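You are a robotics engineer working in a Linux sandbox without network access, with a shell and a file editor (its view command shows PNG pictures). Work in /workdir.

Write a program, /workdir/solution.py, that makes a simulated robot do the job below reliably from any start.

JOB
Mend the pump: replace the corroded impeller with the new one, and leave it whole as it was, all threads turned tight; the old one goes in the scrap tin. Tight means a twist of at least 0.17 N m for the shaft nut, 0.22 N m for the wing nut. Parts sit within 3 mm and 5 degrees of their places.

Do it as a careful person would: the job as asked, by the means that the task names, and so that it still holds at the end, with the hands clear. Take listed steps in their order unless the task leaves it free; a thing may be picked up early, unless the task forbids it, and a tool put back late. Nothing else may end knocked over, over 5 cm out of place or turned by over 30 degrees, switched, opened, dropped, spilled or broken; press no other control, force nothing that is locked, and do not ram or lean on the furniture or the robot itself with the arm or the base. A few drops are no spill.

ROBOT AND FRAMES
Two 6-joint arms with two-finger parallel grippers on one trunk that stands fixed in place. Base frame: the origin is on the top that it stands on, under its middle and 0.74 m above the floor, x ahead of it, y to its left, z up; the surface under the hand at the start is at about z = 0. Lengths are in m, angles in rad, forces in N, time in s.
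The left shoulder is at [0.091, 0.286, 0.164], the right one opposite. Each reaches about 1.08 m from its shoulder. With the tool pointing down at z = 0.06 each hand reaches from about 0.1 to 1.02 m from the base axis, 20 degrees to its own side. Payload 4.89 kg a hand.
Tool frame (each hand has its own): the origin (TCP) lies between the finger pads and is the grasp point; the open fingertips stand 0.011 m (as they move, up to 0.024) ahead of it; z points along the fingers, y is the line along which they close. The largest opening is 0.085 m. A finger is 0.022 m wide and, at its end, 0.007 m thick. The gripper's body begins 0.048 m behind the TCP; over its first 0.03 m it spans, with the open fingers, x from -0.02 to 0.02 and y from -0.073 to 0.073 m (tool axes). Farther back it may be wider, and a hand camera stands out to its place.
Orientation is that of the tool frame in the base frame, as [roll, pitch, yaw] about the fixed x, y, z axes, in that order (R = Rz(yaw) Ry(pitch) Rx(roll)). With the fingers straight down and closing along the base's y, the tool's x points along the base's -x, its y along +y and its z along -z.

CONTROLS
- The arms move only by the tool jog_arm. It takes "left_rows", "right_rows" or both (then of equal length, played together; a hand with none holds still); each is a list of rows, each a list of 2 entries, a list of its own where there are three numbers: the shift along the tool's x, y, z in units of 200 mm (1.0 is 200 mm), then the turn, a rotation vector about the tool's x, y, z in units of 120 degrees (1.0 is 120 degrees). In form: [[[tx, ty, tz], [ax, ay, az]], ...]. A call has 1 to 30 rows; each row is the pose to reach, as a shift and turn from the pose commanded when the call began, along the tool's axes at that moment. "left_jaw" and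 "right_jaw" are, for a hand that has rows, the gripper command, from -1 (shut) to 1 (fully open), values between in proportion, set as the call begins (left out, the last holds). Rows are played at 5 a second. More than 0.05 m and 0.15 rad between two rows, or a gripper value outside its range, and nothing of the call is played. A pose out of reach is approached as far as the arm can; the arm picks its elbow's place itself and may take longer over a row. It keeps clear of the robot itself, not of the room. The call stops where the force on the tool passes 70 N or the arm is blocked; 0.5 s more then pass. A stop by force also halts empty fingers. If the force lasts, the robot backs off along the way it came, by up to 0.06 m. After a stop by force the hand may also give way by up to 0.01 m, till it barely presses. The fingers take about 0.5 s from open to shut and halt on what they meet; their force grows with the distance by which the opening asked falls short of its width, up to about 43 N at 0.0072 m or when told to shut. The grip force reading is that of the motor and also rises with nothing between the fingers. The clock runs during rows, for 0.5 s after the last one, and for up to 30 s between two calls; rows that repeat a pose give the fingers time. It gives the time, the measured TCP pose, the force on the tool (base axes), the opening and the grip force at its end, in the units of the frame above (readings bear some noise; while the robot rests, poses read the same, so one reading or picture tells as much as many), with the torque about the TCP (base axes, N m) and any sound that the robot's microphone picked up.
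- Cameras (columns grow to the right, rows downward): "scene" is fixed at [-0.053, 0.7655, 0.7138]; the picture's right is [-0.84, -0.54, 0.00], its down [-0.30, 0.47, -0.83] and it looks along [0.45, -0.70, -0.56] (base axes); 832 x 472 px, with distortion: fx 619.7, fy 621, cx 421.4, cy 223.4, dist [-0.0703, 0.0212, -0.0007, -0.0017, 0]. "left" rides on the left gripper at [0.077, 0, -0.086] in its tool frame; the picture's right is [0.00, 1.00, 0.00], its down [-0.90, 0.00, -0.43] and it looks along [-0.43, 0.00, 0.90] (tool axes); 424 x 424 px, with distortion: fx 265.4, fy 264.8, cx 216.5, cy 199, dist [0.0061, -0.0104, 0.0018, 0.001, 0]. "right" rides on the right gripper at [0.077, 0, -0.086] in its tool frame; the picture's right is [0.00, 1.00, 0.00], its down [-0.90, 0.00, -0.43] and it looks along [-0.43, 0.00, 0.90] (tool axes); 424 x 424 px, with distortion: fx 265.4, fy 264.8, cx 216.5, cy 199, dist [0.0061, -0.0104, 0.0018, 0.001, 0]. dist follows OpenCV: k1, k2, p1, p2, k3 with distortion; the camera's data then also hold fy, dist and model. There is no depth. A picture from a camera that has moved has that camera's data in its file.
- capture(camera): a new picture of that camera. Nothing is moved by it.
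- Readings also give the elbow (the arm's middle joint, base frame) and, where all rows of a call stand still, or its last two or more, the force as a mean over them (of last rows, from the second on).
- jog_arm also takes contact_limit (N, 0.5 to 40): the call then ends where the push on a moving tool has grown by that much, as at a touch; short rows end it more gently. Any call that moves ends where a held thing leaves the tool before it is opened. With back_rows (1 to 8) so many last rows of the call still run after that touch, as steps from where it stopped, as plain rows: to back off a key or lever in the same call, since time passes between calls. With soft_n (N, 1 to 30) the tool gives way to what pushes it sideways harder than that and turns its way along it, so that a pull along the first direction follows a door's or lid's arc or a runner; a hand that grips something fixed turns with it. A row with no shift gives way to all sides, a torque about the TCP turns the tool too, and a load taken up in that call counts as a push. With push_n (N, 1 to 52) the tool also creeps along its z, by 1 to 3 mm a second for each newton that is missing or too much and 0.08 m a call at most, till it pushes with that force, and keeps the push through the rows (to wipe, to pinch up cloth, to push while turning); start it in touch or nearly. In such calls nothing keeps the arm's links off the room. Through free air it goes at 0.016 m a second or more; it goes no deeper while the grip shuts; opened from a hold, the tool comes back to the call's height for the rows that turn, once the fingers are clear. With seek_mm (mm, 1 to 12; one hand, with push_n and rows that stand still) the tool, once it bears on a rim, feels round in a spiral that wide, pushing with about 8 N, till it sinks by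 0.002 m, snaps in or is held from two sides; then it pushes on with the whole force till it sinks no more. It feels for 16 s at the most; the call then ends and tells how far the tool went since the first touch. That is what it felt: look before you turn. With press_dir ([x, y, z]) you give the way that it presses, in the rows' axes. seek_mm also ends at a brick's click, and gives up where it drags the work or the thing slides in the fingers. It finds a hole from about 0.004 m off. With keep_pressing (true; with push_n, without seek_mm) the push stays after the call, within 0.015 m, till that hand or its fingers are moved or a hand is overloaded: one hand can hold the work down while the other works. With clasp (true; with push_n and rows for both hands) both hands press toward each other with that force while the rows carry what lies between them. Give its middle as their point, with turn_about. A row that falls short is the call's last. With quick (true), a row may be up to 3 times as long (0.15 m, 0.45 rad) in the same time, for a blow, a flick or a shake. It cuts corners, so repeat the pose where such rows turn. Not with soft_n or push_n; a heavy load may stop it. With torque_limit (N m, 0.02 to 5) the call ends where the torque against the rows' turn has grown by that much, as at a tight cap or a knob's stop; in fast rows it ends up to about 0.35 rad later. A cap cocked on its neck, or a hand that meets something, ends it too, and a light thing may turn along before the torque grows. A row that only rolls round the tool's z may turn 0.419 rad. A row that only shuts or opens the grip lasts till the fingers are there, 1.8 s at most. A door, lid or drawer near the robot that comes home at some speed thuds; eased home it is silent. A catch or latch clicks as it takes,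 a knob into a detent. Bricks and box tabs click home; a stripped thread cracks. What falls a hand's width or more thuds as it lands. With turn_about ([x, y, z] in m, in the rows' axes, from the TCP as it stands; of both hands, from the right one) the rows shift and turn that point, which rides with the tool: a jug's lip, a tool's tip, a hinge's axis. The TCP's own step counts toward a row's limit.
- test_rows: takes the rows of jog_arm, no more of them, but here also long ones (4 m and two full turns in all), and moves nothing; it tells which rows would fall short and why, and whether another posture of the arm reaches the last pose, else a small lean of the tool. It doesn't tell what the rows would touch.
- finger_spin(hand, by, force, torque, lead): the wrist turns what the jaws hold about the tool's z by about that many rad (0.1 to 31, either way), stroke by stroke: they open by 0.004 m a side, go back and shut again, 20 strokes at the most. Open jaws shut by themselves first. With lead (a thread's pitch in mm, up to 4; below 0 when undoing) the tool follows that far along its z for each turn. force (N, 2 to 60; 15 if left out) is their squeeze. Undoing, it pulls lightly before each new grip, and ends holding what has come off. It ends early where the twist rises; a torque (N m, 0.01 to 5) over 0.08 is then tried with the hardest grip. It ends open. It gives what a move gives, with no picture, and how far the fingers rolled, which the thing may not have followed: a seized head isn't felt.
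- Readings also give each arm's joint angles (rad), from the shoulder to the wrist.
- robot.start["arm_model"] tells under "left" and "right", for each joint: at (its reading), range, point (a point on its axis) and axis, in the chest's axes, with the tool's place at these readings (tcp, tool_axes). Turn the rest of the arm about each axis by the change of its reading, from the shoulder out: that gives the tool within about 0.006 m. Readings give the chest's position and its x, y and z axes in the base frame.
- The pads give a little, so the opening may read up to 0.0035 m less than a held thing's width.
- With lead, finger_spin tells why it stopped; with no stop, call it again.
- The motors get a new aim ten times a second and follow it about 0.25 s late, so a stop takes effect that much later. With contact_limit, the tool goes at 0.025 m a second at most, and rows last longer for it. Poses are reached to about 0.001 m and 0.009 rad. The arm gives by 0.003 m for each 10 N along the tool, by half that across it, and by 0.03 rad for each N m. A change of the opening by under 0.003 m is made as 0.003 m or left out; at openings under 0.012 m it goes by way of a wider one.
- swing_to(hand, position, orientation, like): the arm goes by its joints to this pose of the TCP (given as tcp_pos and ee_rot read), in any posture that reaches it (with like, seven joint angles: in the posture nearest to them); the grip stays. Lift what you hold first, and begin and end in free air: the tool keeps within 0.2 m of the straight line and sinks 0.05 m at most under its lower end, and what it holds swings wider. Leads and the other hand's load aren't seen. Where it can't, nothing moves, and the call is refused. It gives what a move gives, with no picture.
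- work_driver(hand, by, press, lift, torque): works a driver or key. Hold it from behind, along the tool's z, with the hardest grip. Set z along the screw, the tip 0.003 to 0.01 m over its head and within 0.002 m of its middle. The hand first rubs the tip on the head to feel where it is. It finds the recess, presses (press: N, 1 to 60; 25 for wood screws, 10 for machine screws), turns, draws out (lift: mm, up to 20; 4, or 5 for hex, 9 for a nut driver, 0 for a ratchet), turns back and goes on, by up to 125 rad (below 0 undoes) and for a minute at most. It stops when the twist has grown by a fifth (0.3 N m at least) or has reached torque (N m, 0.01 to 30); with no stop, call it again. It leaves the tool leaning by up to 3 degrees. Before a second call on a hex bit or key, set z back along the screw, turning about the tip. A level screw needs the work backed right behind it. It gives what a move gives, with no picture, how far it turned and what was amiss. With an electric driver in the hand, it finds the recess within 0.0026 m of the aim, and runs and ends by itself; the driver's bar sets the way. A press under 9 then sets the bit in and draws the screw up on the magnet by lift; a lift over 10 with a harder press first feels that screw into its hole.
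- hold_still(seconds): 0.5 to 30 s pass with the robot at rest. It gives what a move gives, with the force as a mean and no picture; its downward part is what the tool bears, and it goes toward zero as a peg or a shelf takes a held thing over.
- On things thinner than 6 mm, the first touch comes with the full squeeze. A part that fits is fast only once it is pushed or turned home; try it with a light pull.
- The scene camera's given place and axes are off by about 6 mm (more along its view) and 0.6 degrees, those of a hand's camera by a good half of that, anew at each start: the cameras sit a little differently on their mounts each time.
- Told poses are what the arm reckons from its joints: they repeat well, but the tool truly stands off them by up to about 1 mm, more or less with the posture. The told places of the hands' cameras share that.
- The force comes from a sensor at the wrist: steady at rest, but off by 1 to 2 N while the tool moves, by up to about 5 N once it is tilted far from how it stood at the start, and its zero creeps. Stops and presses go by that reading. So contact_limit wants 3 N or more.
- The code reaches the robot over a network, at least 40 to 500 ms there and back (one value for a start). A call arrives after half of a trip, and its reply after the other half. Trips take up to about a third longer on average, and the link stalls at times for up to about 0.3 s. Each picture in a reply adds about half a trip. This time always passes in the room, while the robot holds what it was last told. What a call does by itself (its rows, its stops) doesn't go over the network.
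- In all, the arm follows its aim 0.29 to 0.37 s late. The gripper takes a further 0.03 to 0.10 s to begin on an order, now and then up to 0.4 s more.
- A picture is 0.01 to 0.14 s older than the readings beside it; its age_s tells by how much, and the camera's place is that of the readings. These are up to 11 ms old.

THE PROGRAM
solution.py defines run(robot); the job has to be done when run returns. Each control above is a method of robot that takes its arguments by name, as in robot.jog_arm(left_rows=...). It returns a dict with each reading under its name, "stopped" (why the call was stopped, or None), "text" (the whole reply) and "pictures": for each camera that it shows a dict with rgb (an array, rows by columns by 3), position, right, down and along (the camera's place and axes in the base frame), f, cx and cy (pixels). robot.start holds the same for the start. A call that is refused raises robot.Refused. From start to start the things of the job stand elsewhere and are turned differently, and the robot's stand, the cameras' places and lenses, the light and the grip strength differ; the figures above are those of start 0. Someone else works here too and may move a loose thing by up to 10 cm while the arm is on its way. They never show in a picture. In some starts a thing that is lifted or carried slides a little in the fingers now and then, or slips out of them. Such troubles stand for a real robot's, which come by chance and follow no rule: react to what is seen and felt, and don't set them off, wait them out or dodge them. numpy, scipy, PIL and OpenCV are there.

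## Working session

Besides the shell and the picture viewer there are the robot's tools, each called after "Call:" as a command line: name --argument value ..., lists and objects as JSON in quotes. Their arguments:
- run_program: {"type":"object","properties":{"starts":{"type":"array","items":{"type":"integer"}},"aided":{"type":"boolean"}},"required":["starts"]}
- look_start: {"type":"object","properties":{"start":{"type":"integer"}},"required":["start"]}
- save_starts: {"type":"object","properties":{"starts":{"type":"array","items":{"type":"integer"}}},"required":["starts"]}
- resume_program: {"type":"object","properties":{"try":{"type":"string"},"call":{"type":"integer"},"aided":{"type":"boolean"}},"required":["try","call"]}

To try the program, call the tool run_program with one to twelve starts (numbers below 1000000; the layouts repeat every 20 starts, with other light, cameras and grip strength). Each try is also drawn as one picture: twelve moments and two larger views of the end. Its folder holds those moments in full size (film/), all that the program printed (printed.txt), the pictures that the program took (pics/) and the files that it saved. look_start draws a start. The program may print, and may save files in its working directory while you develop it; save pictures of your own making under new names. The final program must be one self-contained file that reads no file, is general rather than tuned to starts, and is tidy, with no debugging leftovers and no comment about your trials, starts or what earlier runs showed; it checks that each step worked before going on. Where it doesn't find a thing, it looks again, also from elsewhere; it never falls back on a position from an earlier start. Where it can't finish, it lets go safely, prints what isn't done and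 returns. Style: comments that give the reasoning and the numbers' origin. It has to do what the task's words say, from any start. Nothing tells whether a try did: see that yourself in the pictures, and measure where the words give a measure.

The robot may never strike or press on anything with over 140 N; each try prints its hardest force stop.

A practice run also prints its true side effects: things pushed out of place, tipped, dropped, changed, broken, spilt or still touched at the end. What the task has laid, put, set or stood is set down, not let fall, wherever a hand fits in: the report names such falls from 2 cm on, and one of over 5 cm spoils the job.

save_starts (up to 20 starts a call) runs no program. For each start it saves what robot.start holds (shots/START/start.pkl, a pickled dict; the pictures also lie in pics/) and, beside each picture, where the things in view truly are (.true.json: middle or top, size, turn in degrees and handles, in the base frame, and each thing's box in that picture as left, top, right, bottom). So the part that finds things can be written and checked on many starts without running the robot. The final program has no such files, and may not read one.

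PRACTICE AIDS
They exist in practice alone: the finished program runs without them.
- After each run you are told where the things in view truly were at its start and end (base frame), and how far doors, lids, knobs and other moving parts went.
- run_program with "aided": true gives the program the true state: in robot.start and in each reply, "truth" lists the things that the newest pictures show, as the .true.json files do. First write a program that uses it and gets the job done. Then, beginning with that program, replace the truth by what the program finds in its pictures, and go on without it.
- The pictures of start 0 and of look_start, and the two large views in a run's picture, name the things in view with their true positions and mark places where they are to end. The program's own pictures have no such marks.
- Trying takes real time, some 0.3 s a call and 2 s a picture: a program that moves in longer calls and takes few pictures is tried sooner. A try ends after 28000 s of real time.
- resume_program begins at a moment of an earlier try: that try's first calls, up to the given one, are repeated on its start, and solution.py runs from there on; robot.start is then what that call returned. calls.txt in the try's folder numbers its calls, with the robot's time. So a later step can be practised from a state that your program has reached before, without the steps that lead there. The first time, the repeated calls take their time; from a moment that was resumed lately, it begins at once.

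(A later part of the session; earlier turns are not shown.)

```bash
cd /workdir; cat dev/vis.py; cat dev/t1.py
```

```text
import numpy as np, cv2, pickle
from scipy.spatial.transform import Rotation as Rot
from scipy.ndimage import map_coordinates
np.set_printoptions(precision=4, suppress=True, linewidth=200)
PI = np.pi
def Rz(a): return Rot.from_euler('z', a).as_matrix()
def tip(w): return 0.011 + np.sqrt(0.0575**2 - (0.037 - (0.085 - w) / 2)**2) - 0.044
def unit(v): return v / np.linalg.norm(v, axis=-1, keepdims=True)

def ring(r, z, n, a1, a2, outline=False, at=(0, 0)):
    """rows: point, tangent, normal 1, normal 2, outline flag; a1, a2: elevation of the two faces' normals, degrees from outward"""
    a = np.arange(n) * 2 * PI / n
    out = np.stack([np.cos(a), np.sin(a), 0 * a], 1); up = np.array([0, 0, 1.])
    nn = [out * np.cos(np.radians(e)) + up * np.sin(np.radians(e)) for e in (a1, a2)]
    return np.hstack([out * r + [*at, z], np.cross(up, out), *nn, np.full((n, 1), outline)])
def line(p, q, n):
    p, q = np.array(p, float), np.array(q, float)
    u = (np.arange(n)[:, None] + 0.5) / n
    return np.hstack([p + (q - p) * u, np.tile([*unit(q - p), 0, 0, 1, 0, 0, 1, 0], (n, 1))])
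def turned(E, a, shift=(0, 0, 0)):
    E = E.copy(); E[:, :12] = (E[:, :12].reshape(-1, 3) @ Rz(a).T).reshape(-1, 12); E[:, :3] += shift
    return E

class View:
    def __init__(s, pic, st, name='left'):
        s.rgb = np.asarray(pic['rgb'])
        s.img = cv2.GaussianBlur(s.rgb.astype(np.float32), (0, 0), 0.7)
        s.p0 = np.array(pic['position'], float)
        s.R0 = np.array([pic['right'], pic['down'], pic['along']], float).T
        s.K = np.array([pic['f'], pic.get('fy', pic['f']), pic['cx'], pic['cy']], float); s.dist = np.array(pic['dist'], float)
        s.tp = np.array(st[name + '_tcp_pos']); s.tR = Rot.from_euler('xyz', st[name + '_ee_rot']).as_matrix(); s.w = st[name + '_gripper_width']
        s.fix(np.zeros(7))
    def fix(s, c):
        s.p = s.p0 + s.R0 @ c[:3]; s.R = s.R0 @ Rot.from_rotvec(c[3:6]).as_matrix(); s.zoom = 1 + c[6]
    def project(s, P):
        Q = (P - s.p) @ s.R
        z = np.maximum(Q[..., 2], 1e-3); x = np.clip(Q[..., 0] / z, -1.5, 1.5); y = np.clip(Q[..., 1] / z, -1.5, 1.5)
        k1, k2, p1, p2, k3 = s.dist; r2 = x * x + y * y; g = 1 + r2 * (k1 + r2 * (k2 + r2 * k3))
        u = x * g + 2 * p1 * x * y + p2 * (r2 + 2 * x * x); v = y * g + p1 * (r2 + 2 * y * y) + 2 * p2 * x * y
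        return np.stack([u * s.K[0] * s.zoom + s.K[2], v * s.K[1] * s.zoom + s.K[3]], -1)
    def hidden(s, P):
        """behind a finger or the gripper's body"""
        c = (s.p - s.tp) @ s.tR; Q = (P - s.tp) @ s.tR - c
        h = np.zeros(len(P), bool)
        for x in (0.0115, 0, -0.0115):
            u = (x - c[0]) / np.minimum(Q[:, 0], -1e-6)
            y = np.abs(c[1] + u * Q[:, 1]) - s.w / 2; back = tip(s.w) - (c[2] + u * Q[:, 2])
            h |= (u < 1) & ((back > -0.001) & (y > -0.001) & (y < 0.009 + 1.0 * back) | (back > 0.06))
        return h
    def sample(s, uv):
        uv = uv.astype(np.float32); sh = uv.shape[:-1]; uv = uv.reshape(-1, 2)
        return np.stack([map_coordinates(s.img[..., k], [uv[:, 1], uv[:, 0]], order=1, mode='nearest') for k in range(3)], -1).reshape(*sh, 3)
    def seen(s, E, R, t):
        """indices of visible edge samples, their pixels and normals"""
        P = E[:, :3] @ R.T + t; d = unit(s.p - P) @ R
        f1 = (E[:, 6:9] * d).sum(1) > 0; f2 = (E[:, 9:12] * d).sum(1) > 0
        uv = s.project(P); tg = unit(s.project(P + 1e-4 * E[:, 3:6] @ R.T) - uv + 1e-9)
        H, W = s.img.shape[:2]
        ok = np.where(E[:, 12] > 0, f1 ^ f2, f1 | f2) & ~s.hidden(P) & (uv > 4).all(1) & (uv < [W - 5, H - 5]).all(1)
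        return np.flatnonzero(ok), uv[ok], tg[ok] @ [[0, 1], [-1, 0]]
    def edges(s, uv, nrm, reach):
        """offset of the strongest colour step along each normal, and its strength"""
        o = np.arange(-reach - 1, reach + 1.01, 0.5)
        tg = nrm @ [[0, 1], [-1, 0]]
        pts = uv[:, None, None] + o[None, :, None, None] * nrm[:, None, None] + np.array([-1, 0, 1.])[None, None, :, None] * tg[:, None, None]
        prof = s.sample(pts).mean(2)
        g = np.linalg.norm(prof[:, 2:] - prof[:, :-2], axis=-1); o = o[1:-1]
        peak = (g[:, 1:-1] >= g[:, :-2]) & (g[:, 1:-1] >= g[:, 2:])
        k = np.argmax(peak * np.sqrt(g[:, 1:-1]) * np.exp(-0.5 * (o[1:-1] / reach)**2), 1) + 1; i = np.arange(len(g))
        a, b, c = g[i, k - 1], g[i, k], g[i, k + 1]
        return o[k] + 0.25 * np.clip((a - c) / np.minimum(a - 2 * b + c, -1e-6), -1, 1), b * peak[i, k - 1]

def fit(views, model, x, sigma, reaches=(4, 3, 2, 1.5, 1.5), G0=6.):
    """model(x, view) -> edges, R, t"""
    x0 = np.array(x, float); x = x0.copy(); sigma = np.array(sigma, float)
    for reach in reaches:
        J, r, w, S = [], [], [], []
        for v in views:
            E, R, t = model(x, v); i, uv, nrm = v.seen(E, R, t)
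            if len(i) == 0: continue
            off, g = v.edges(uv, nrm, reach); cols = []
            for k in range(len(x)):
                y = x.copy(); y[k] += 0.01 * sigma[k]; E, R, t = model(y, v)
                cols.append(((v.project(E[i, :3] @ R.T + t) - uv) * nrm).sum(1) / 0.01)
            J.append(np.array(cols).T); r.append(off); w.append(g**2 / (g**2 + G0**2)); S.append(g)
        J, r, w = np.vstack(J), np.concatenate(r), np.concatenate(w); d = np.zeros(len(x))
        for _ in range(6):
            ww = w / (1 + ((r - J @ d) / (0.3 * reach))**2)**2 / 0.5**2
            H = (J.T * ww) @ J + np.eye(len(x))
            d = np.linalg.solve(H, (J.T * ww) @ r - (x - x0) / sigma)
        x = x + d * sigma
    res = r - J @ d
    for v in views: model(x, v)
    return x, dict(match=float(np.mean(w * (np.abs(res) < 0.8))), rms=float(np.sqrt((ww * res**2).sum() / ww.sum())), n=len(r), sd=np.sqrt(np.diag(np.linalg.inv(H))) * sigma)

def load(f):
    d = pickle.load(open('/workdir/runs/' + f + '.pkl', 'rb')); v = View(d['pic'], d['state']); v.truth = d.get('truth'); v.name = f
    return v
def overlay(v, E, R, t, scale=4, pad=12, size=None):
    i, uv, nrm = v.seen(E, R, t)
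    lo = np.maximum(uv.min(0) - pad, 0).astype(int); hi = np.minimum(uv.max(0) + pad, 423).astype(int)
    if size: scale = size / max(hi - lo)
    im = cv2.resize(v.rgb[lo[1]:hi[1], lo[0]:hi[0]], None, fx=scale, fy=scale, interpolation=cv2.INTER_CUBIC)
    for p in (uv - lo + 0.5) * scale - 0.5: cv2.circle(im, (int(p[0] * 16), int(p[1] * 16)), 20, (255, 0, 0), -1, cv2.LINE_AA, 4)
    cv2.putText(im, v.name[-28:], (2, 10), 0, 0.35, (255, 255, 0))
    return im
def montage(ims, cols, out):
    w = max(i.shape[1] for i in ims); h = max(i.shape[0] for i in ims)
    W = np.zeros((h * ((len(ims) + cols - 1) // cols), w * cols, 3), np.uint8)
    for k, im in enumerate(ims): W[k // cols * h:k // cols * h + im.shape[0], k % cols * w:k % cols * w + im.shape[1]] = im
    cv2.imwrite(out, W[..., ::-1])
from vis import *
C = {0: (0.29, 0.15), 4: (0.34, 0.15), 6: (0.29, 0.10), 7: (0.29, 0.15)}
def shape(g):
    return np.vstack([ring(g[0], 0.207, 36, 90, 180), ring(g[1], 0.207, 30, 90, 0), ring(g[2], g[3], 60, 70, 0, True)] +
        [turned(np.vstack([ring(g[4], g[5], 12, 90, 0), ring(g[6], g[7], 20, 90, 0)]), 0, Rz(a) @ [g[8], 0, 0]) for a in (0, 2 * PI / 3, -2 * PI / 3)])
g0 = np.array([0.012, 0.017, 0.054, 0.161, 0.003, 0.174, 0.009, 0.172, 0.074])
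ims = []; cal = {}
for s in C:
    V = [load('008_start%d/%s' % (s, n)) for n in ['survey0', 'survey1', 'survey2', 'calib0', 'calib1', 'calib2', 'calib3', 'wing0_pre']]
    def m1(x, v):
        v.fix(np.r_[x[3:9], 0]); return shape(g0)[:66], Rz(x[2]), np.array([x[0], x[1], 0])
    x, q = fit(V, m1, [*C[s], 0] + [0] * 6, [.002, .002, .01] + [.003] * 3 + [.006] * 3, (10, 8, 5, 3, 2))
    def m2(x, v):
        v.fix(x[3:10]); return shape(x[10:]), Rz(x[2]), np.array([x[0], x[1], 0])
    x, q = fit(V, m2, [*x, 0, *g0], [.002, .002, .01] + [.003] * 3 + [.006] * 3 + [0.005] + [0.001] * 8 + [1e-5], (4, 3, 3, 2, 2, 1.5, 1.5))
    print(s, x[:10] * 1000, x[10:] * 1000, q['match'], q['rms']); print('   sd', q['sd'] * 1000)
    if s in (4, 7): ims += [overlay(v, *m2(x, v), size=560) for v in (V[3], V[4], V[7])]
montage(ims, 3, '/workdir/tmp/m1.png')
```

```bash
cd /workdir; cat dev/t2.py; cat dev/e8.py; cat dev/e9.py; cat dev/e10.py; cat dev/e11.py
```

```text
from vis import *
CAL = {0: np.array([-1.4754, 1.5233, -2.8354, -0.6316, 6.4989, 0.4272, 3.2326]) / 1000,
       4: np.array([0.6307, 0.5824, 0.2512, -2.5307, 5.6171, 4.531, 4.6457]) / 1000,
       6: np.array([3.0902, -1.6261, -0.2567, -1.859, 2.9656, 5.4831, 1.8125]) / 1000,
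       7: np.array([2.7416, -2.7644, 4.4334, -2.4353, 4.752, -3.9652, 3.2672]) / 1000}
def L(f):
    v = load(f); v.fix(CAL[int(f.split('start')[1].split('/')[0])]); return v
ims = []
def measure(name, files, shape, g0, pose, sg=0.001, syaw=0.03):
    V = [L(f) for f in files]
    def m(x, v): return shape(x[3:]), Rz(x[2]), np.array([x[0], x[1], 0])
    x, q = fit(V, m, [*pose, *g0], [.003, .003, syaw] + [1e-5] * len(g0), (6, 5, 4, 3))
    x, q = fit(V, m, x, [.003, .003, syaw] + [sg] * len(g0), (4, 3, 3, 2, 2, 1.5, 1.5))
    print(name, x[:3], x[3:] * 1000, '%.2f %.2f' % (q['match'], q['rms'])); print('    sd', q['sd'][3:] * 1000)
    ims.extend(overlay(v, *m(x, v), size=420) for v in V[:4])
if __name__ == '__main__':
    def cover(g):
        return np.vstack([ring(0.0118, 0.052, 36, 90, 180), ring(0.017, 0.052, 30, 90, 0), ring(0.056, 0.007, 60, 70, 0, True), ring(g[4], 0.0, 60, -90, 0, True)] +
            [turned(np.vstack([ring(g[0], g[1], 16, 90, 180), ring(g[2], g[3], 24, 90, 0)[np.r_[0:7, 18:24]] ]), a, Rz(a) @ [0.074, 0, 0]) for a in (0, 2 * PI / 3, -2 * PI / 3)])
    measure('cover', ['010_start0/cover_pre', '010_start0/cover_grip'], cover, [0.004, 0.008, 0.0095, 0.008, 0.056], [0.45, 0.52, 0])
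    def diff(g): return np.vstack([ring(g[0], g[1], 60, 80, 0, True), ring(g[2], 0, 60, -90, 0, True), ring(g[3], g[4], 30, 90, 0), ring(g[5], g[4], 30, 90, 180)])
    measure('diff', ['010_start0/diff_pre', '010_start0/diff_grip', '009_start0/diff_put2', '009_start0/diff_put'], diff, [0.047, 0.004, 0.047, 0.021, 0.027, 0.016], [0.5, 0.2, 0])
    def imp(g): return np.vstack([ring(g[0], g[1], 60, 80, 0), ring(g[2], g[3], 30, 90, 0)] + [turned(line([g[4], -g[4], g[3]], [g[4], g[4], g[3]], 6)[1:-1], k * PI / 2) for k in range(4)])
    measure('imp', ['010_start0/new_pre', '010_start0/new_grip'], imp, [0.038, 0.003, 0.013, 0.026, 0.005], [0.265, -0.03, np.radians(20)])
    def nut(g): return np.vstack([ring(g[0], g[1], 36, 30, 0), ring(g[2], g[3], 36, 30, 50, True), ring(g[4], g[5], 36, 50, 70, True)])
    measure('nut', ['010_start0/shaft_pre', '010_start0/shaft_grip', '009_start0/shaft_put', '009_start0/shaft_put2'], nut, [0.012, 0.009, 0.0105, 0.012, 0.007, 0.0148], [0.42, 0.28, 0])
    def wing(g): return np.vstack([ring(g[0], g[1], 24, 90, 0), ring(g[2], g[1], 14, 90, 180)])
    measure('wing', ['010_start0/wing_pre', '010_start0/wing_grip'], wing, [0.0087, 0.0085, 0.004], [0.34, 0.37, 0])
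    montage(ims, 4, '/workdir/tmp/m1.png')
CAM = 'left'
def put(b, A, xy, z, yaw, w, tag):
    A.move([*A.cp[:2], 0.26])
    A.move([*xy, 0.26], yaw)
    A.move([*xy, z + 0.006], hold=1); A.show('over')
    A.move([*xy, z - 0.012], step=0.001, contact_limit=3); A.show('touch')
    A.grip(w); A.show('open')
    b.snap(CAM, tag + '_put')
    A.move(A.cp + [0, 0, 0.05])
    b.snap(CAM, tag + '_put2', [tag[:4]])
    A.move([*xy, 0.26])
def run(robot):
    b = Bot(robot); A = b.L
    c = np.array([0.29, 0.15])
    A.move([*c, 0.23], -PI / 2, jaw=0.06); b.snap(CAM, 'diff_pre')
    A.move([*c, 0.181], step=0.02); A.grip(0); A.show('diff')
    b.snap(CAM, 'diff_grip')
    A.move([*c, 0.21], step=0.004); A.show('lift')
    b.snap(CAM, 'diff_lift', ['diff'])
    A.move([*c, 0.26], step=0.02); A.show('lift')
    b.snap(CAM, 'diff_lift2', ['diff'])
    put(b, A, [0.5, 0.2], 0.033, -PI / 2, 0.06, 'diff')
    A.move([*c, 0.26], -PI / 2, jaw=0.085)
    for i, (yw, tl) in enumerate([(-PI / 2, 0), (-PI / 2, 0.9)]):
        look(A, [*c, 0.15], 0.17, yw, tl); b.snap(CAM, 'nut%d' % i)
    A.move([*c, 0.23], -PI, jaw=0.036, astep=0.3, quick=True); b.snap(CAM, 'nut_pre')
    z = 0.1835
    A.move([*c, z], step=0.02, hold=1); b.snap(CAM, 'nut_pre2')
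    A.grip(0); A.show('nut'); b.snap(CAM, 'nut_grip')
    for k in range(3):
        A.move(None, A.yaw + 0.03, hold=1); A.show('loosen')
    for k in range(14):
        A.move([*c, z + 0.0021], -PI + 5.2, astep=0.44, pre=2, jaw=0.0, quick=True); A.show('turned %d' % k)
        if k < 2: b.snap(CAM, 'nut_t%d' % k, ['shaft', 'corr'])
        if k > 1 and A.F[2] > -1.5:
            A.move(A.cp + [0, 0, 0.0015], hold=2); A.show('pull')
            if A.F[2] > -2.5: break
        z += 0.00125 * 5.2 / 6.28
        A.move([*c, z], -PI, astep=0.44, pre=2, jaw=0.036, quick=True)
    b.snap(CAM, 'shaft_off', ['shaft', 'corr'])
    A.move(A.cp + [0, 0, 0.035], step=0.01); A.show('up')
    b.snap(CAM, 'shaft_up', ['shaft'])
    put(b, A, [0.42, 0.28], 0.026, 0, 0.04, 'shaft')
    A.move([*c, 0.26], -PI / 2, jaw=0.085)
    for i, (yw, tl) in enumerate([(-PI / 2, 0), (-PI / 2, 0.9)]):
        look(A, [*c, 0.15], 0.17, yw, tl); b.snap(CAM, 'old%d' % i)
    A.move([*c, 0.22], -PI / 2, jaw=0.04); b.snap(CAM, 'old_pre')
    A.move([*c, 0.170], step=0.004, contact_limit=4); A.show('old down'); A.grip(0); A.show('old grip'); b.snap(CAM, 'old_grip')
    for k in range(6):
        A.move(A.cp + [0, 0, 0.003], hold=1); A.show('old lift')
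    A.move([*c, 0.22], step=0.01); A.show('old lift'); b.snap(CAM, 'old_lift', ['corr'])
    put(b, A, [0.28, -0.195], 0.043, -PI / 2, 0.04, 'corr')
    A.move([*c, 0.26], -PI / 2, jaw=0.085)
    for i, (yw, tl) in enumerate([(-PI / 2, 0), (-PI / 2, 0.9), (0, 0.6)]):
        look(A, [*c, 0.15], 0.16, yw, tl); b.snap(CAM, 'bare%d' % i)
    A.move([*c, 0.26], -PI / 2); A.show('end')
    b.snap(CAM, 'end', [''])
CAM = 'left'
def find(b, name, near=None):
    r = b.call('capture', camera=CAM)
    ts = [t for t in r['truth'] if t['name'] == name and 'centre' in t]
    if near is not None: ts.sort(key=lambda t: np.linalg.norm(np.array(t['centre'][:2]) - near))
    print('   found', ts[0]['centre'], ts[0]['yaw'], ts[0]['tilt'])
    return np.array(ts[0]['centre'][:2]), np.radians(ts[0]['yaw'])
def settle(A, p, yaw):
    for k in range(2):
        e = np.array(p) - A.p; e[2] = 0
        if np.linalg.norm(e) < 0.00025: break
        A.move(A.cp + e, yaw, hold=1)
def pick(b, A, name, xy, z, w, per, off, tag, want=0.0):
    A.move([*A.cp[:2], 0.26]); A.move([*xy, 0.26], want, jaw=w); A.move([*xy, 0.10])
    xy, yw = find(b, name, xy)
    yaw = want + wrap(yw + off - want, per) if per else want
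    A.move([*xy, 0.07], yaw, hold=1); b.snap(CAM, tag + '_pre')
    A.move([*xy, z], step=0.02, hold=1); settle(A, [*xy, z], yaw); A.grip(0); A.show('pick ' + tag); b.snap(CAM, tag + '_grip')
    A.move([*xy, 0.26]); b.snap(CAM, tag + '_held', [name])
    return yaw - yw
def probe(b, A, xy, yaw, z0, z1, tag, back=True, lim=4):
    A.move([*xy, z0], yaw, hold=1); settle(A, [*xy, z0], yaw); A.show('  from')
    A.move([*A.cp[:2], z1], step=0.0015, contact_limit=lim); A.show(tag)
    if back: A.move([*A.cp[:2], z0], step=0.01)
def screw(b, A, xy, y0, stroke, pitch, w, name, n=20):
    z = A.p[2]
    A.move([*A.cp[:2], z - 0.0012 - pitch * stroke / 6.28], y0 - stroke, astep=0.2); A.show('first')
    b.snap(CAM, name[:4] + '_first', [name])
    z = A.p[2]
    A.move([*A.cp[:2], z + 0.0015], hold=2); A.show('pull')
    if A.F[2] > -2:
        A.move([*A.cp[:2], z + 0.001], y0, astep=0.3); A.move([*A.cp[:2], z - 0.002], hold=1); A.show('again')
        A.move([*A.cp[:2], z - 0.002 - pitch * stroke / 6.28], y0 - stroke, astep=0.2); A.show('second')
        z = A.p[2]
        A.move([*A.cp[:2], z + 0.0015], hold=2); A.show('pull')
        if A.F[2] > -2: return False
    for k in range(n):
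        A.move([*xy, z], y0, astep=0.44, pre=2, jaw=w, quick=True)
        A.grip(0, 2)
        z -= pitch * stroke / 6.28
        r = A.move([*xy, z], y0 - stroke, astep=0.14 if k > n - 10 else 0.4, torque_limit=0.07, quick=k <= n - 10); A.show('on %d' % k)
        if r['stopped']: break
    b.snap(CAM, name[:4] + '_seat', [name])
    for k in range(14):
        A.move(None, A.yaw - 0.03, hold=2); A.show('tight')
        if abs(A.T[2]) > 0.4: break
    A.grip(w); A.show('let go'); A.grip(0); A.show('regrip')
    for k in range(6):
        A.move(None, A.yaw + 0.015, hold=2); A.show('back')
    for k in range(8):
        A.move(None, A.yaw - 0.03, hold=2); A.show('retight')
        if abs(A.T[2]) > 0.4: break
    A.grip(w); A.move(A.cp + [0, 0, 0.05]); b.snap(CAM, name[:4] + '_done', [name])
    return True
def run(robot):
    b = Bot(robot); A = b.L
    c = np.array([0.29, 0.15])
    rel = pick(b, A, 'new impeller', [0.264, -0.03], 0.039, 0.045, PI / 2, 0, 'new', want=0.3)
    print('rel', rel)
    A.move([*c, 0.26], -PI / 2); b.snap(CAM, 'new_over', ['new'])
    A.move([*c, 0.21]); b.snap(CAM, 'new_over2', ['new'])
    for d, dy in [((0.0025, 0), 0), ((0.0012, 0), 0), ((0, 0.0012), 0), ((0, 0), 0.2), ((0, 0), 0.1)]:
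        probe(b, A, c + d, -PI / 2 + dy, 0.206, 0.165, 'imp %s %s' % (d, dy))
    b.snap(CAM, 'new_after', ['new'])
    probe(b, A, c, -PI / 2, 0.206, 0.165, 'imp', back=False)
    b.snap(CAM, 'new_in', ['new']); A.grip(0.04); A.move([*c, 0.24]); b.snap(CAM, 'new_in2', ['new'])
    pick(b, A, 'shaft nut', [0.42, 0.28], 0.0265, 0.045, 0, 0, 'shaft')
    A.move([*c, 0.23], 2.0, astep=0.3, quick=True)
    for d in [(0.002, 0), (0.001, 0)]:
        probe(b, A, c + d, 2.0, 0.196, 0.183, 'nut %s' % (d,))
    probe(b, A, c, 2.0, 0.196, 0.183, 'nut', back=False, lim=3); b.snap(CAM, 'shaft_on', ['shaft'])
    screw(b, A, c, 2.0, 5.2, 0.001, 0.036, 'shaft nut', n=12)
    pick(b, A, 'diffuser plate', [0.5, 0.2], 0.033, 0.06, 0, 0, 'diff', want=-PI / 2)
    A.move([*c, 0.26], -PI / 2)
    for d in [(0.002, 0), (0.001, 0)]:
        probe(b, A, c + d, -PI / 2, 0.21, 0.175, 'diff %s' % (d,))
    probe(b, A, c, -PI / 2, 0.21, 0.175, 'diff', back=False); A.grip(0.06); A.move([*c, 0.24]); b.snap(CAM, 'diff_in', ['diff'])
    A.move([*c, 0.28]); A.move([0.45, 0.52, 0.28], PI / 2, jaw=0.06); A.move([0.45, 0.52, 0.11]); b.snap(CAM, 'cover_pre', ['cover'])
    A.move([0.4496, 0.5195, 0.058], step=0.02, hold=1); A.grip(0); A.show('cover'); b.snap(CAM, 'cover_grip')
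    A.move([0.45, 0.52, 0.28]); A.move([*c, 0.28]); b.snap(CAM, 'cover_over', ['cover'])
    for d, dy in [((0.002, 0), 0), ((0.001, 0), 0), ((0, 0), 0.025), ((0, 0), 0.012)]:
        probe(b, A, c + d, PI / 2 + dy, 0.24, 0.208, 'cover %s %s' % (d, dy))
    probe(b, A, c, PI / 2, 0.24, 0.208, 'cover', back=False); A.grip(0.06); A.move([*c, 0.26]); b.snap(CAM, 'cover_in', ['cover'])
    n = c + [0.074, 0]
    pick(b, A, 'wing nut', [0.34, 0.37], 0.0255, 0.046, PI, 0, 'wing', want=PI / 2)
    A.move([*n, 0.26], PI / 2)
    for d in [(0.002, 0), (0.001, 0)]:
        probe(b, A, n + d, PI / 2, 0.203, 0.19, 'wing %s' % (d,))
    probe(b, A, n, PI / 2, 0.203, 0.19, 'wing', back=False, lim=3); b.snap(CAM, 'wing_on', ['wing'])
    screw(b, A, n, PI / 2, PI, 0.00125, 0.046, 'wing nut', n=18)
CAM = 'left'
def ty(b, n):
    r = b.call('capture', camera=CAM)
    ts = [t for t in r['truth'] if t['name'] == 'wing nut']
    ts.sort(key=lambda t: np.linalg.norm(np.array(t['centre'][:2]) - n))
    print('      nut', ts[0]['centre'], ts[0]['yaw'], ts[0]['tilt'])
def run(robot):
    b = Bot(robot); A = b.L
    ns = sorted([t['centre'] for t in robot.start['truth'] if t['name'] == 'wing nut'])
    c = np.round(np.mean(ns, 0)[:2], 2)
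    arc(b.Rr, np.radians(-125), 0.42, 0.5)
    A.move([c[0], c[1], 0.30], 0)
    for i, a in enumerate([0, 2 * PI / 3, -2 * PI / 3]):
        n = c + 0.074 * np.array([np.cos(a), np.sin(a)])
        A.move([*n, 0.24], PI / 2, jaw=0.02, astep=0.3, quick=True)
        if i == 0:
            A.move([*n, 0.18], step=0.002, contact_limit=3); A.show('find hub') if False else None
            A.show('down')
        z = 0.2005
        A.move([*n, z], step=0.02, hold=1); A.grip(0, 4); A.show('face'); b.snap(CAM, 'face%d' % i)
        if i == 0:
            for k in range(16):
                A.move(None, A.yaw + 0.05, hold=2); A.show('loosen')
                if k % 4 == 3: ty(b, n)
            for k in range(70):
                A.move(None, A.yaw - 0.05, hold=2); A.show('tighten')
                if k % 4 == 3: ty(b, n)
                if abs(A.T[2]) > 1.5 or 'crack' in b.last['text']: break
            ty(b, n)
        elif i == 1:
            A.move(None, A.yaw + 1.2); A.show('loose'); ty(b, n)
            for lim in (0.1, 0.1, 0.1):
                A.move(None, A.yaw - 1.5, astep=0.05, torque_limit=lim); A.show('lim'); ty(b, n)
                A.grip(0, 4); A.show('rest')
        else:
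            A.move(None, A.yaw + 1.2); A.show('loose'); ty(b, n)
            A.grip(0.02)
            A.move(None, A.yaw + 0.2)
            A.grip(0); A.show('askew'); ty(b, n)
            r = b.call('finger_spin', hand='left', by=2.0, force=40, torque=0.3, lead=1.25); print(r['text']); A.sync(); A.show('spin'); ty(b, n)
        A.grip(0.02); A.move([*n, 0.25])
CAM = 'left'
def run(robot):
    b = Bot(robot); A = b.L
    arc(b.Rr, np.radians(-125), 0.42, 0.5)
    c = None
    for i, (x, y, yw) in enumerate([(0.38, 0.12, 0), (0.38, 0.12, PI / 2), (0.36, -0.2, PI / 2), (0.36, -0.2, 0), (0.38, 0.0, -PI / 2), (0.36, -0.15, -PI), (0.22, 0.08, -PI), (0.22, 0.08, -PI / 2), (0.22, 0.08, PI / 2)]):
        A.move([x, y, 0.46], yw, step=0.08, astep=0.3, quick=True, hold=1); r = b.snap(CAM, 'survey%d' % i)
        for t in r['truth']:
            if t['name'] == 'pump cover': c = np.array(t['centre'][:2]) - [0.014, 0]
    for i, yw in enumerate([PI / 2, 0, -PI / 2, -PI]):
        A.move([*c, 0.245], yw, step=0.06, astep=0.3, quick=True, hold=1); b.snap(CAM, 'calib%d' % i)
    for n, yw in [(c, 0.3), (c + [0.074, 0], PI / 2), (c + [-0.037, -0.064], -0.5)]:
        p = np.array([*n, 0.26])
        def err(tag):
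            e = (A.p - p) * 1000; print('%-8s' % tag, e, 'rot', np.round(Rot.from_matrix(A.R @ down(yw).T).as_rotvec() * 1000, 1), 'cmd', (A.cp - p) * 1000, '%.1f' % ((A.yaw - yw) * 1000), A.q)
        def corr(dz=0.0):
            q = A.cp - (A.p - p); q[2] = p[2] + dz
            return q, A.yaw - wrap(yaw_of(A.R) - yw)
        A.move(p + [0, 0, 0.03], yw); A.move(p, hold=1); err('arrive')
        A.move(p, hold=5); err('hold')
        for k in range(4):
            A.move(*corr(), hold=1); err('corr')
        A.move(A.cp - [0, 0, 0.006], step=0.0015, contact_limit=4); err('down')
        for k in range(3):
            q, y = corr(0.008)
            A.play([(q, down(y)), (q, down(y)), (q - [0, 0, 0.004], down(y)), (q - [0, 0, 0.008], down(y)), (q - [0, 0, 0.008], down(y))]); err('updown')
        A.move(A.cp - [0, 0, 0.006], step=0.0015, contact_limit=4); err('down')
```

View /workdir/start0/pics/000_scene.png

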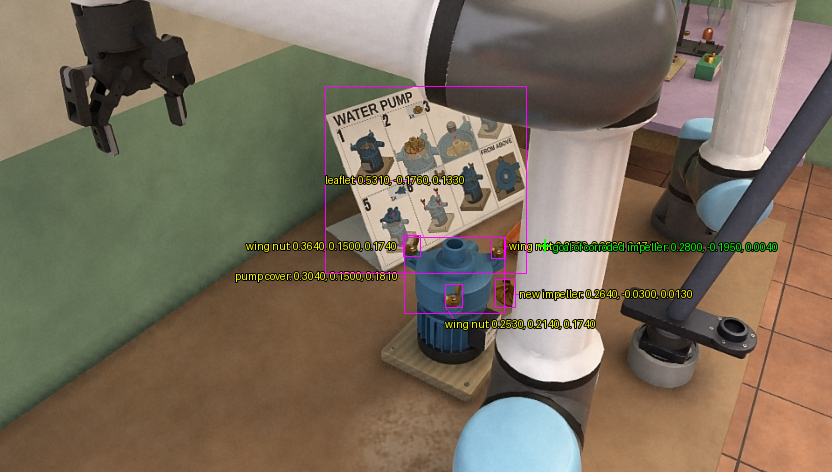

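```bash
cd /workdir; ls runs/012_start20 runs/008_start0 runs/009_start0 shots/0 shots/0/pics; cat shots/0/pics/*scene.true.json | head -80
```

```text
runs/008_start0:
calib0.pkl
calib0.png
calib1.pkl
calib1.png
calib2.pkl
calib2.png
calib3.pkl
calib3.png
calls.txt
cover_grip.pkl
cover_grip.png
cover_lift.pkl
cover_lift.png
cover_lift2.pkl
cover_lift2.png
cover_put.pkl
cover_put.png
cover_put2.pkl
cover_put2.png
cover_scene.pkl
cover_scene.png
cover_top0.pkl
cover_top0.png
cover_top1.pkl
cover_top1.png
film
film.png
open0.pkl
open0.png
open1.pkl
open1.png
open2.pkl
open2.png
open3.pkl
open3.png
parked.pkl
parked.png
pics
printed.txt
solution.py
survey0.pkl
survey0.png
survey1.pkl
survey1.png
survey2.pkl
survey2.png
wing0_off.pkl
wing0_off.png
wing0_pre.pkl
wing0_pre.png
wing0_pre2.pkl
wing0_pre2.png
wing0_put.pkl
wing0_put.png
wing0_put2.pkl
wing0_put2.png
wing0_up.pkl
wing0_up.png
wing1_off.pkl
wing1_off.png
wing1_pre.pkl
wing1_pre.png
wing1_pre2.pkl
wing1_pre2.png
wing1_put.pkl
wing1_put.png
wing1_put2.pkl
wing1_put2.png
wing1_up.pkl
wing1_up.png
wing2_off.pkl
wing2_off.png
wing2_pre.pkl
wing2_pre.png
wing2_pre2.pkl
wing2_pre2.png
wing2_put.pkl
wing2_put.png
wing2_put2.pkl
wing2_put2.png
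wing2_up.pkl
wing2_up.png

runs/009_start0:
bare0.pkl
bare0.png
bare1.pkl
bare1.png
bare2.pkl
bare2.png
calls.txt
corr_put.pkl
corr_put.png
corr_put2.pkl
corr_put2.png
diff_grip.pkl
diff_grip.png
diff_lift.pkl
diff_lift.png
diff_lift2.pkl
diff_lift2.png
diff_pre.pkl
diff_pre.png
diff_put.pkl
diff_put.png
diff_put2.pkl
diff_put2.png
end.pkl
end.png
film
film.png
nut0.pkl
nut0.png
nut1.pkl
nut1.png
nut_grip.pkl
nut_grip.png
nut_pre.pkl
nut_pre.png
nut_pre2.pkl
nut_pre2.png
nut_t0.pkl
nut_t0.png
nut_t1.pkl
nut_t1.png
old0.pkl
old0.png
old1.pkl
old1.png
old_grip.pkl
old_grip.png
old_lift.pkl
old_lift.png
old_pre.pkl
old_pre.png
pics
printed.txt
shaft_off.pkl
shaft_off.png
shaft_put.pkl
shaft_put.png
shaft_put2.pkl
shaft_put2.png
shaft_up.pkl
shaft_up.png
solution.py

runs/012_start20:
calib0.pkl
calib0.png
calib1.pkl
calib1.png
calib2.pkl
calib2.png
calib3.pkl
calib3.png
calls.txt
film
film.png
pics
printed.txt
solution.py
survey0.pkl
survey0.png
survey1.pkl
survey1.png
survey2.pkl
survey2.png
survey3.pkl
survey3.png
survey4.pkl
survey4.png
survey5.pkl
survey5.png
survey6.pkl
survey6.png
survey7.pkl
survey7.png
survey8.pkl
survey8.png

shots/0:
pics
start.pkl

shots/0/pics:
000_left.json
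000_left.png
000_left.true.json
000_right.json
000_right.png
000_right.true.json
000_scene.json
000_scene.png
000_scene.true.json
{"time_s": 0.0, "things": [{"name": "new impeller", "centre": [0.264, -0.03, 0.013], "size": [0.076, 0.076, 0.026], "yaw": 110.0, "tilt": 0, "foot_top_z": [0.0, 0.026], "box": [495, 279, 515, 307]}, {"name": "pump cover", "centre": [0.304, 0.15, 0.181], "size": [0.15, 0.141, 0.052], "yaw": -90.0, "tilt": 0, "foot_top_z": [0.155, 0.207], "box": [404, 237, 504, 313]}, {"name": "wing nut", "centre": [0.364, 0.15, 0.174], "size": [0.036, 0.018, 0.022], "yaw": -90.0, "tilt": 0, "foot_top_z": [0.163, 0.185], "box": [403, 235, 420, 256]}, {"name": "wing nut", "centre": [0.253, 0.214, 0.174], "size": [0.036, 0.018, 0.022], "yaw": -90.0, "tilt": 0, "foot_top_z": [0.163, 0.185], "box": [445, 284, 462, 307]}, {"name": "wing nut", "centre": [0.253, 0.086, 0.174], "size": [0.036, 0.018, 0.022], "yaw": -90.0, "tilt": 0, "foot_top_z": [0.163, 0.185], "box": [491, 237, 505, 258]}, {"name": "scrap tin", "top": [0.28, -0.195, 0.004], "size": [0.118, 0.118], "yaw": -90.0}, {"name": "leaflet", "centre": [0.531, -0.176, 0.133], "size": [0.42, 0.193, 0.265], "yaw": -106.0, "tilt": 0, "foot_top_z": [0.0, 0.265], "box": [325, 86, 526, 273]}]}
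```

```bash
cd /workdir; cat dev/mont.py; python dev/mont.py tmp/m1.png 5 0.9 runs/012_start20/survey*.png runs/012_start20/calib0.png;  python dev/mont.py tmp/m2.png 5 0.9 runs/008_start0/wing0_{pre,pre2,off,up,put,put2}.png runs/011_start0/face0.png runs/010_start0/wing_{pre,grip,held,on}.png runs/008_start0/cover_{grip,lift2,put2}.png runs/010_start0/cover_over.png
```

```text
import sys
from PIL import Image, ImageDraw
out, cols, scale = sys.argv[1], int(sys.argv[2]), float(sys.argv[3])
fs = sys.argv[4:]
ims = []
for f in fs:
    rot = f.endswith('@')
    im = Image.open(f.rstrip('@')).convert('RGB')
    if rot: im = im.rotate(180)
    im = im.resize((int(im.width*scale), int(im.height*scale)), Image.LANCZOS)
    ImageDraw.Draw(im).text((4, 4), '/'.join(f.split('/')[-2:]), fill=(255, 255, 0))
    ims.append(im)
w = max(i.width for i in ims); h = max(i.height for i in ims)
W = Image.new('RGB', (w*cols, h*((len(ims)+cols-1)//cols)))
for k, im in enumerate(ims): W.paste(im, ((k % cols)*w, (k//cols)*h))
W.save(out)
```

View /workdir/tmp/m1.png

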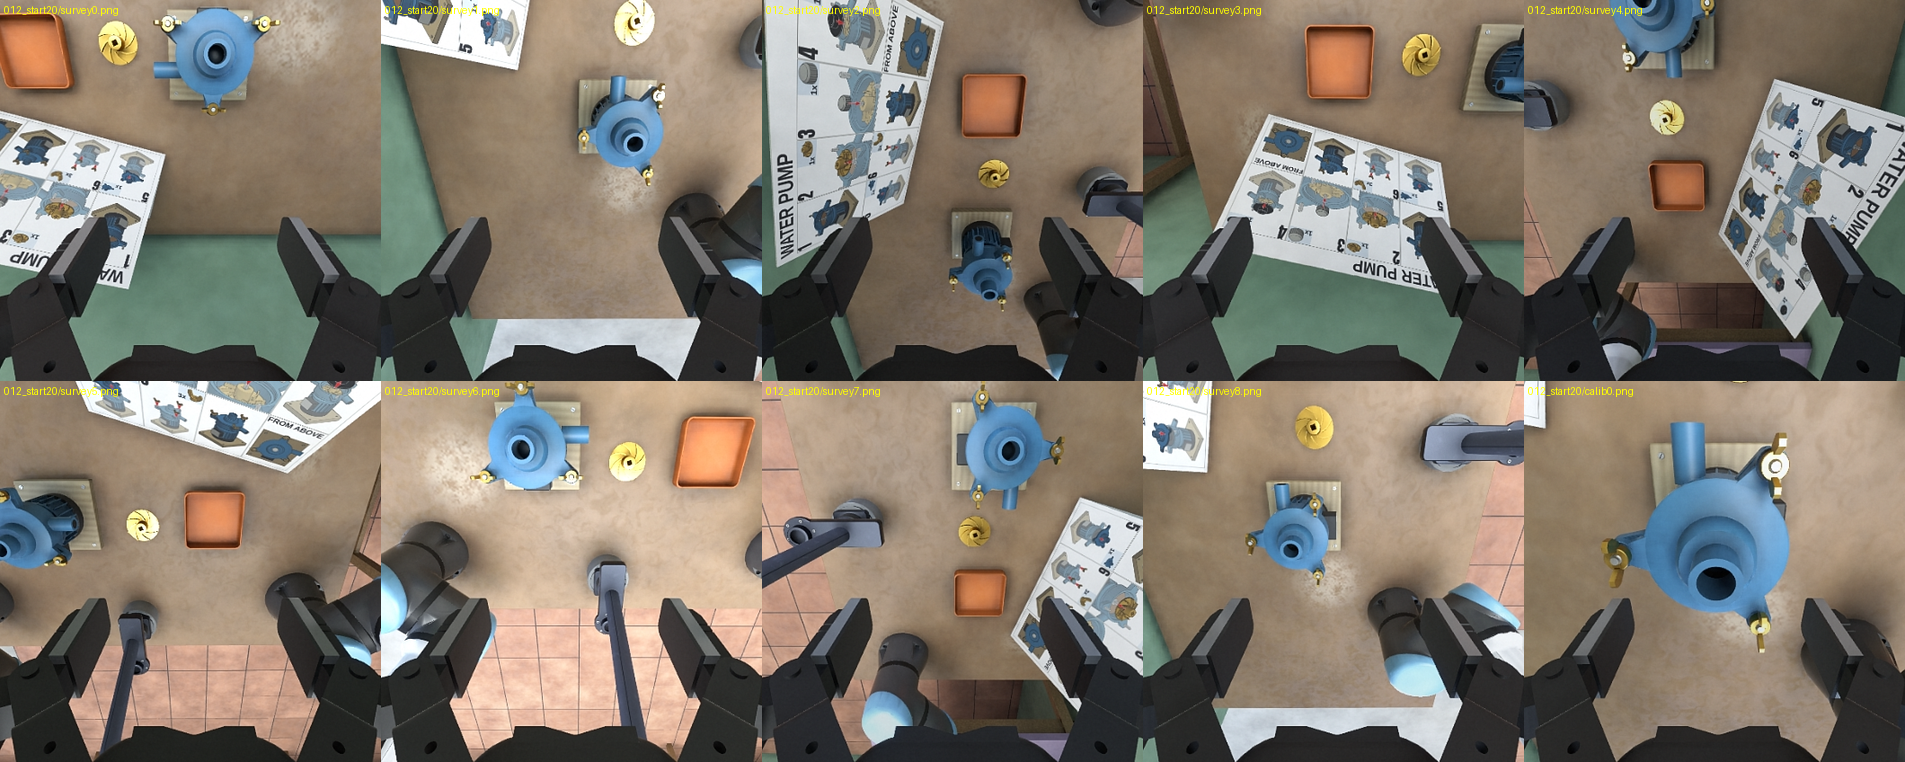

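View /workdir/tmp/m2.png

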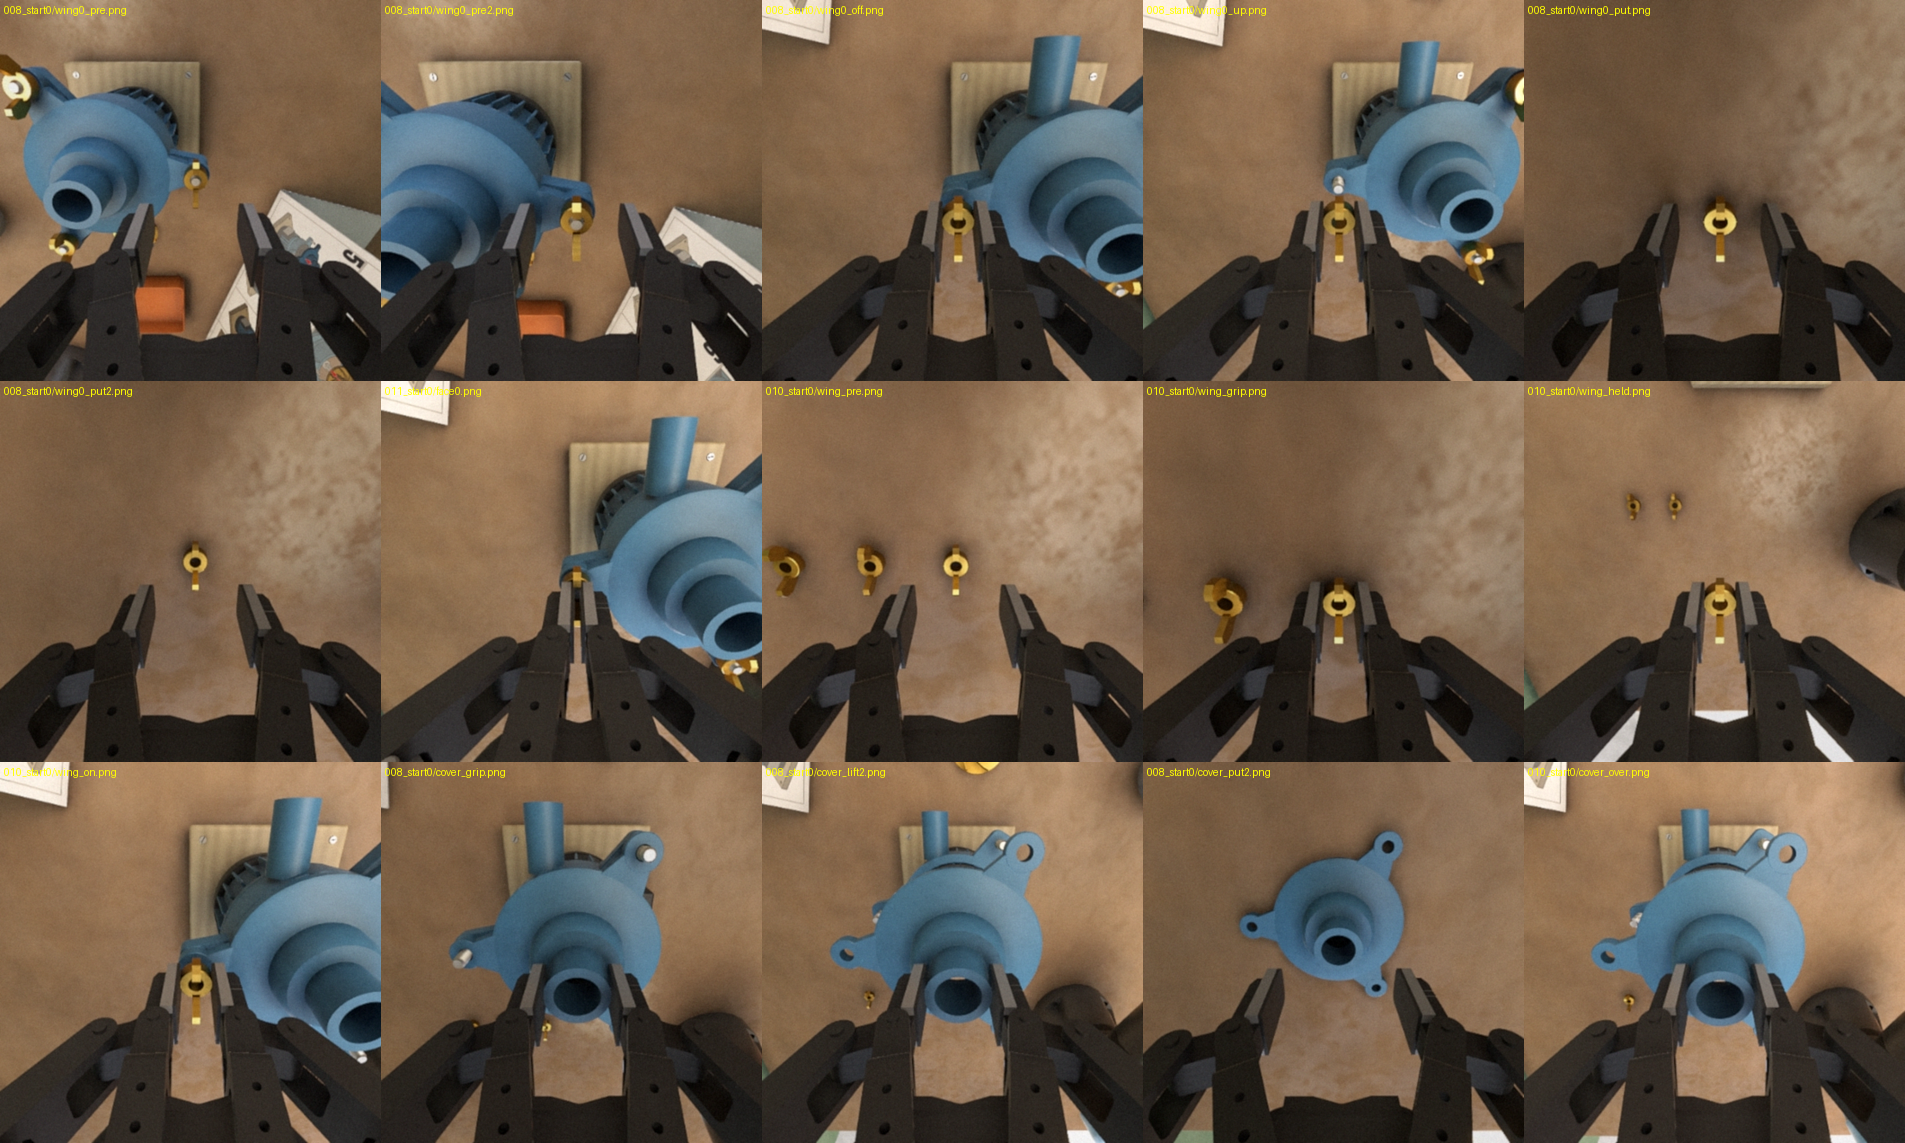

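```bash
cd /workdir; ls runs/010_start0/*.png | xargs -n1 basename | tr '\n' ' '; python dev/mont.py tmp/m1.png 5 0.9 runs/009_start0/{diff_pre,diff_lift2,diff_put2,nut_pre,nut_grip,shaft_up,shaft_put2,old0,old_pre,old_lift,corr_put2,bare0}.png runs/010_start0/{new_pre,new_over2,new_in2}.png
```

```text
cover_grip.png cover_in.png cover_over.png cover_pre.png diff_grip.png diff_held.png diff_in.png diff_pre.png film.png new_after.png new_grip.png new_held.png new_in.png new_in2.png new_over.png new_over2.png new_pre.png shaf_done.png shaf_first.png shaf_seat.png shaft_grip.png shaft_held.png shaft_on.png shaft_pre.png wing_done.png wing_first.png wing_grip.png wing_held.png wing_on.png wing_pre.png wing_seat.png 
```

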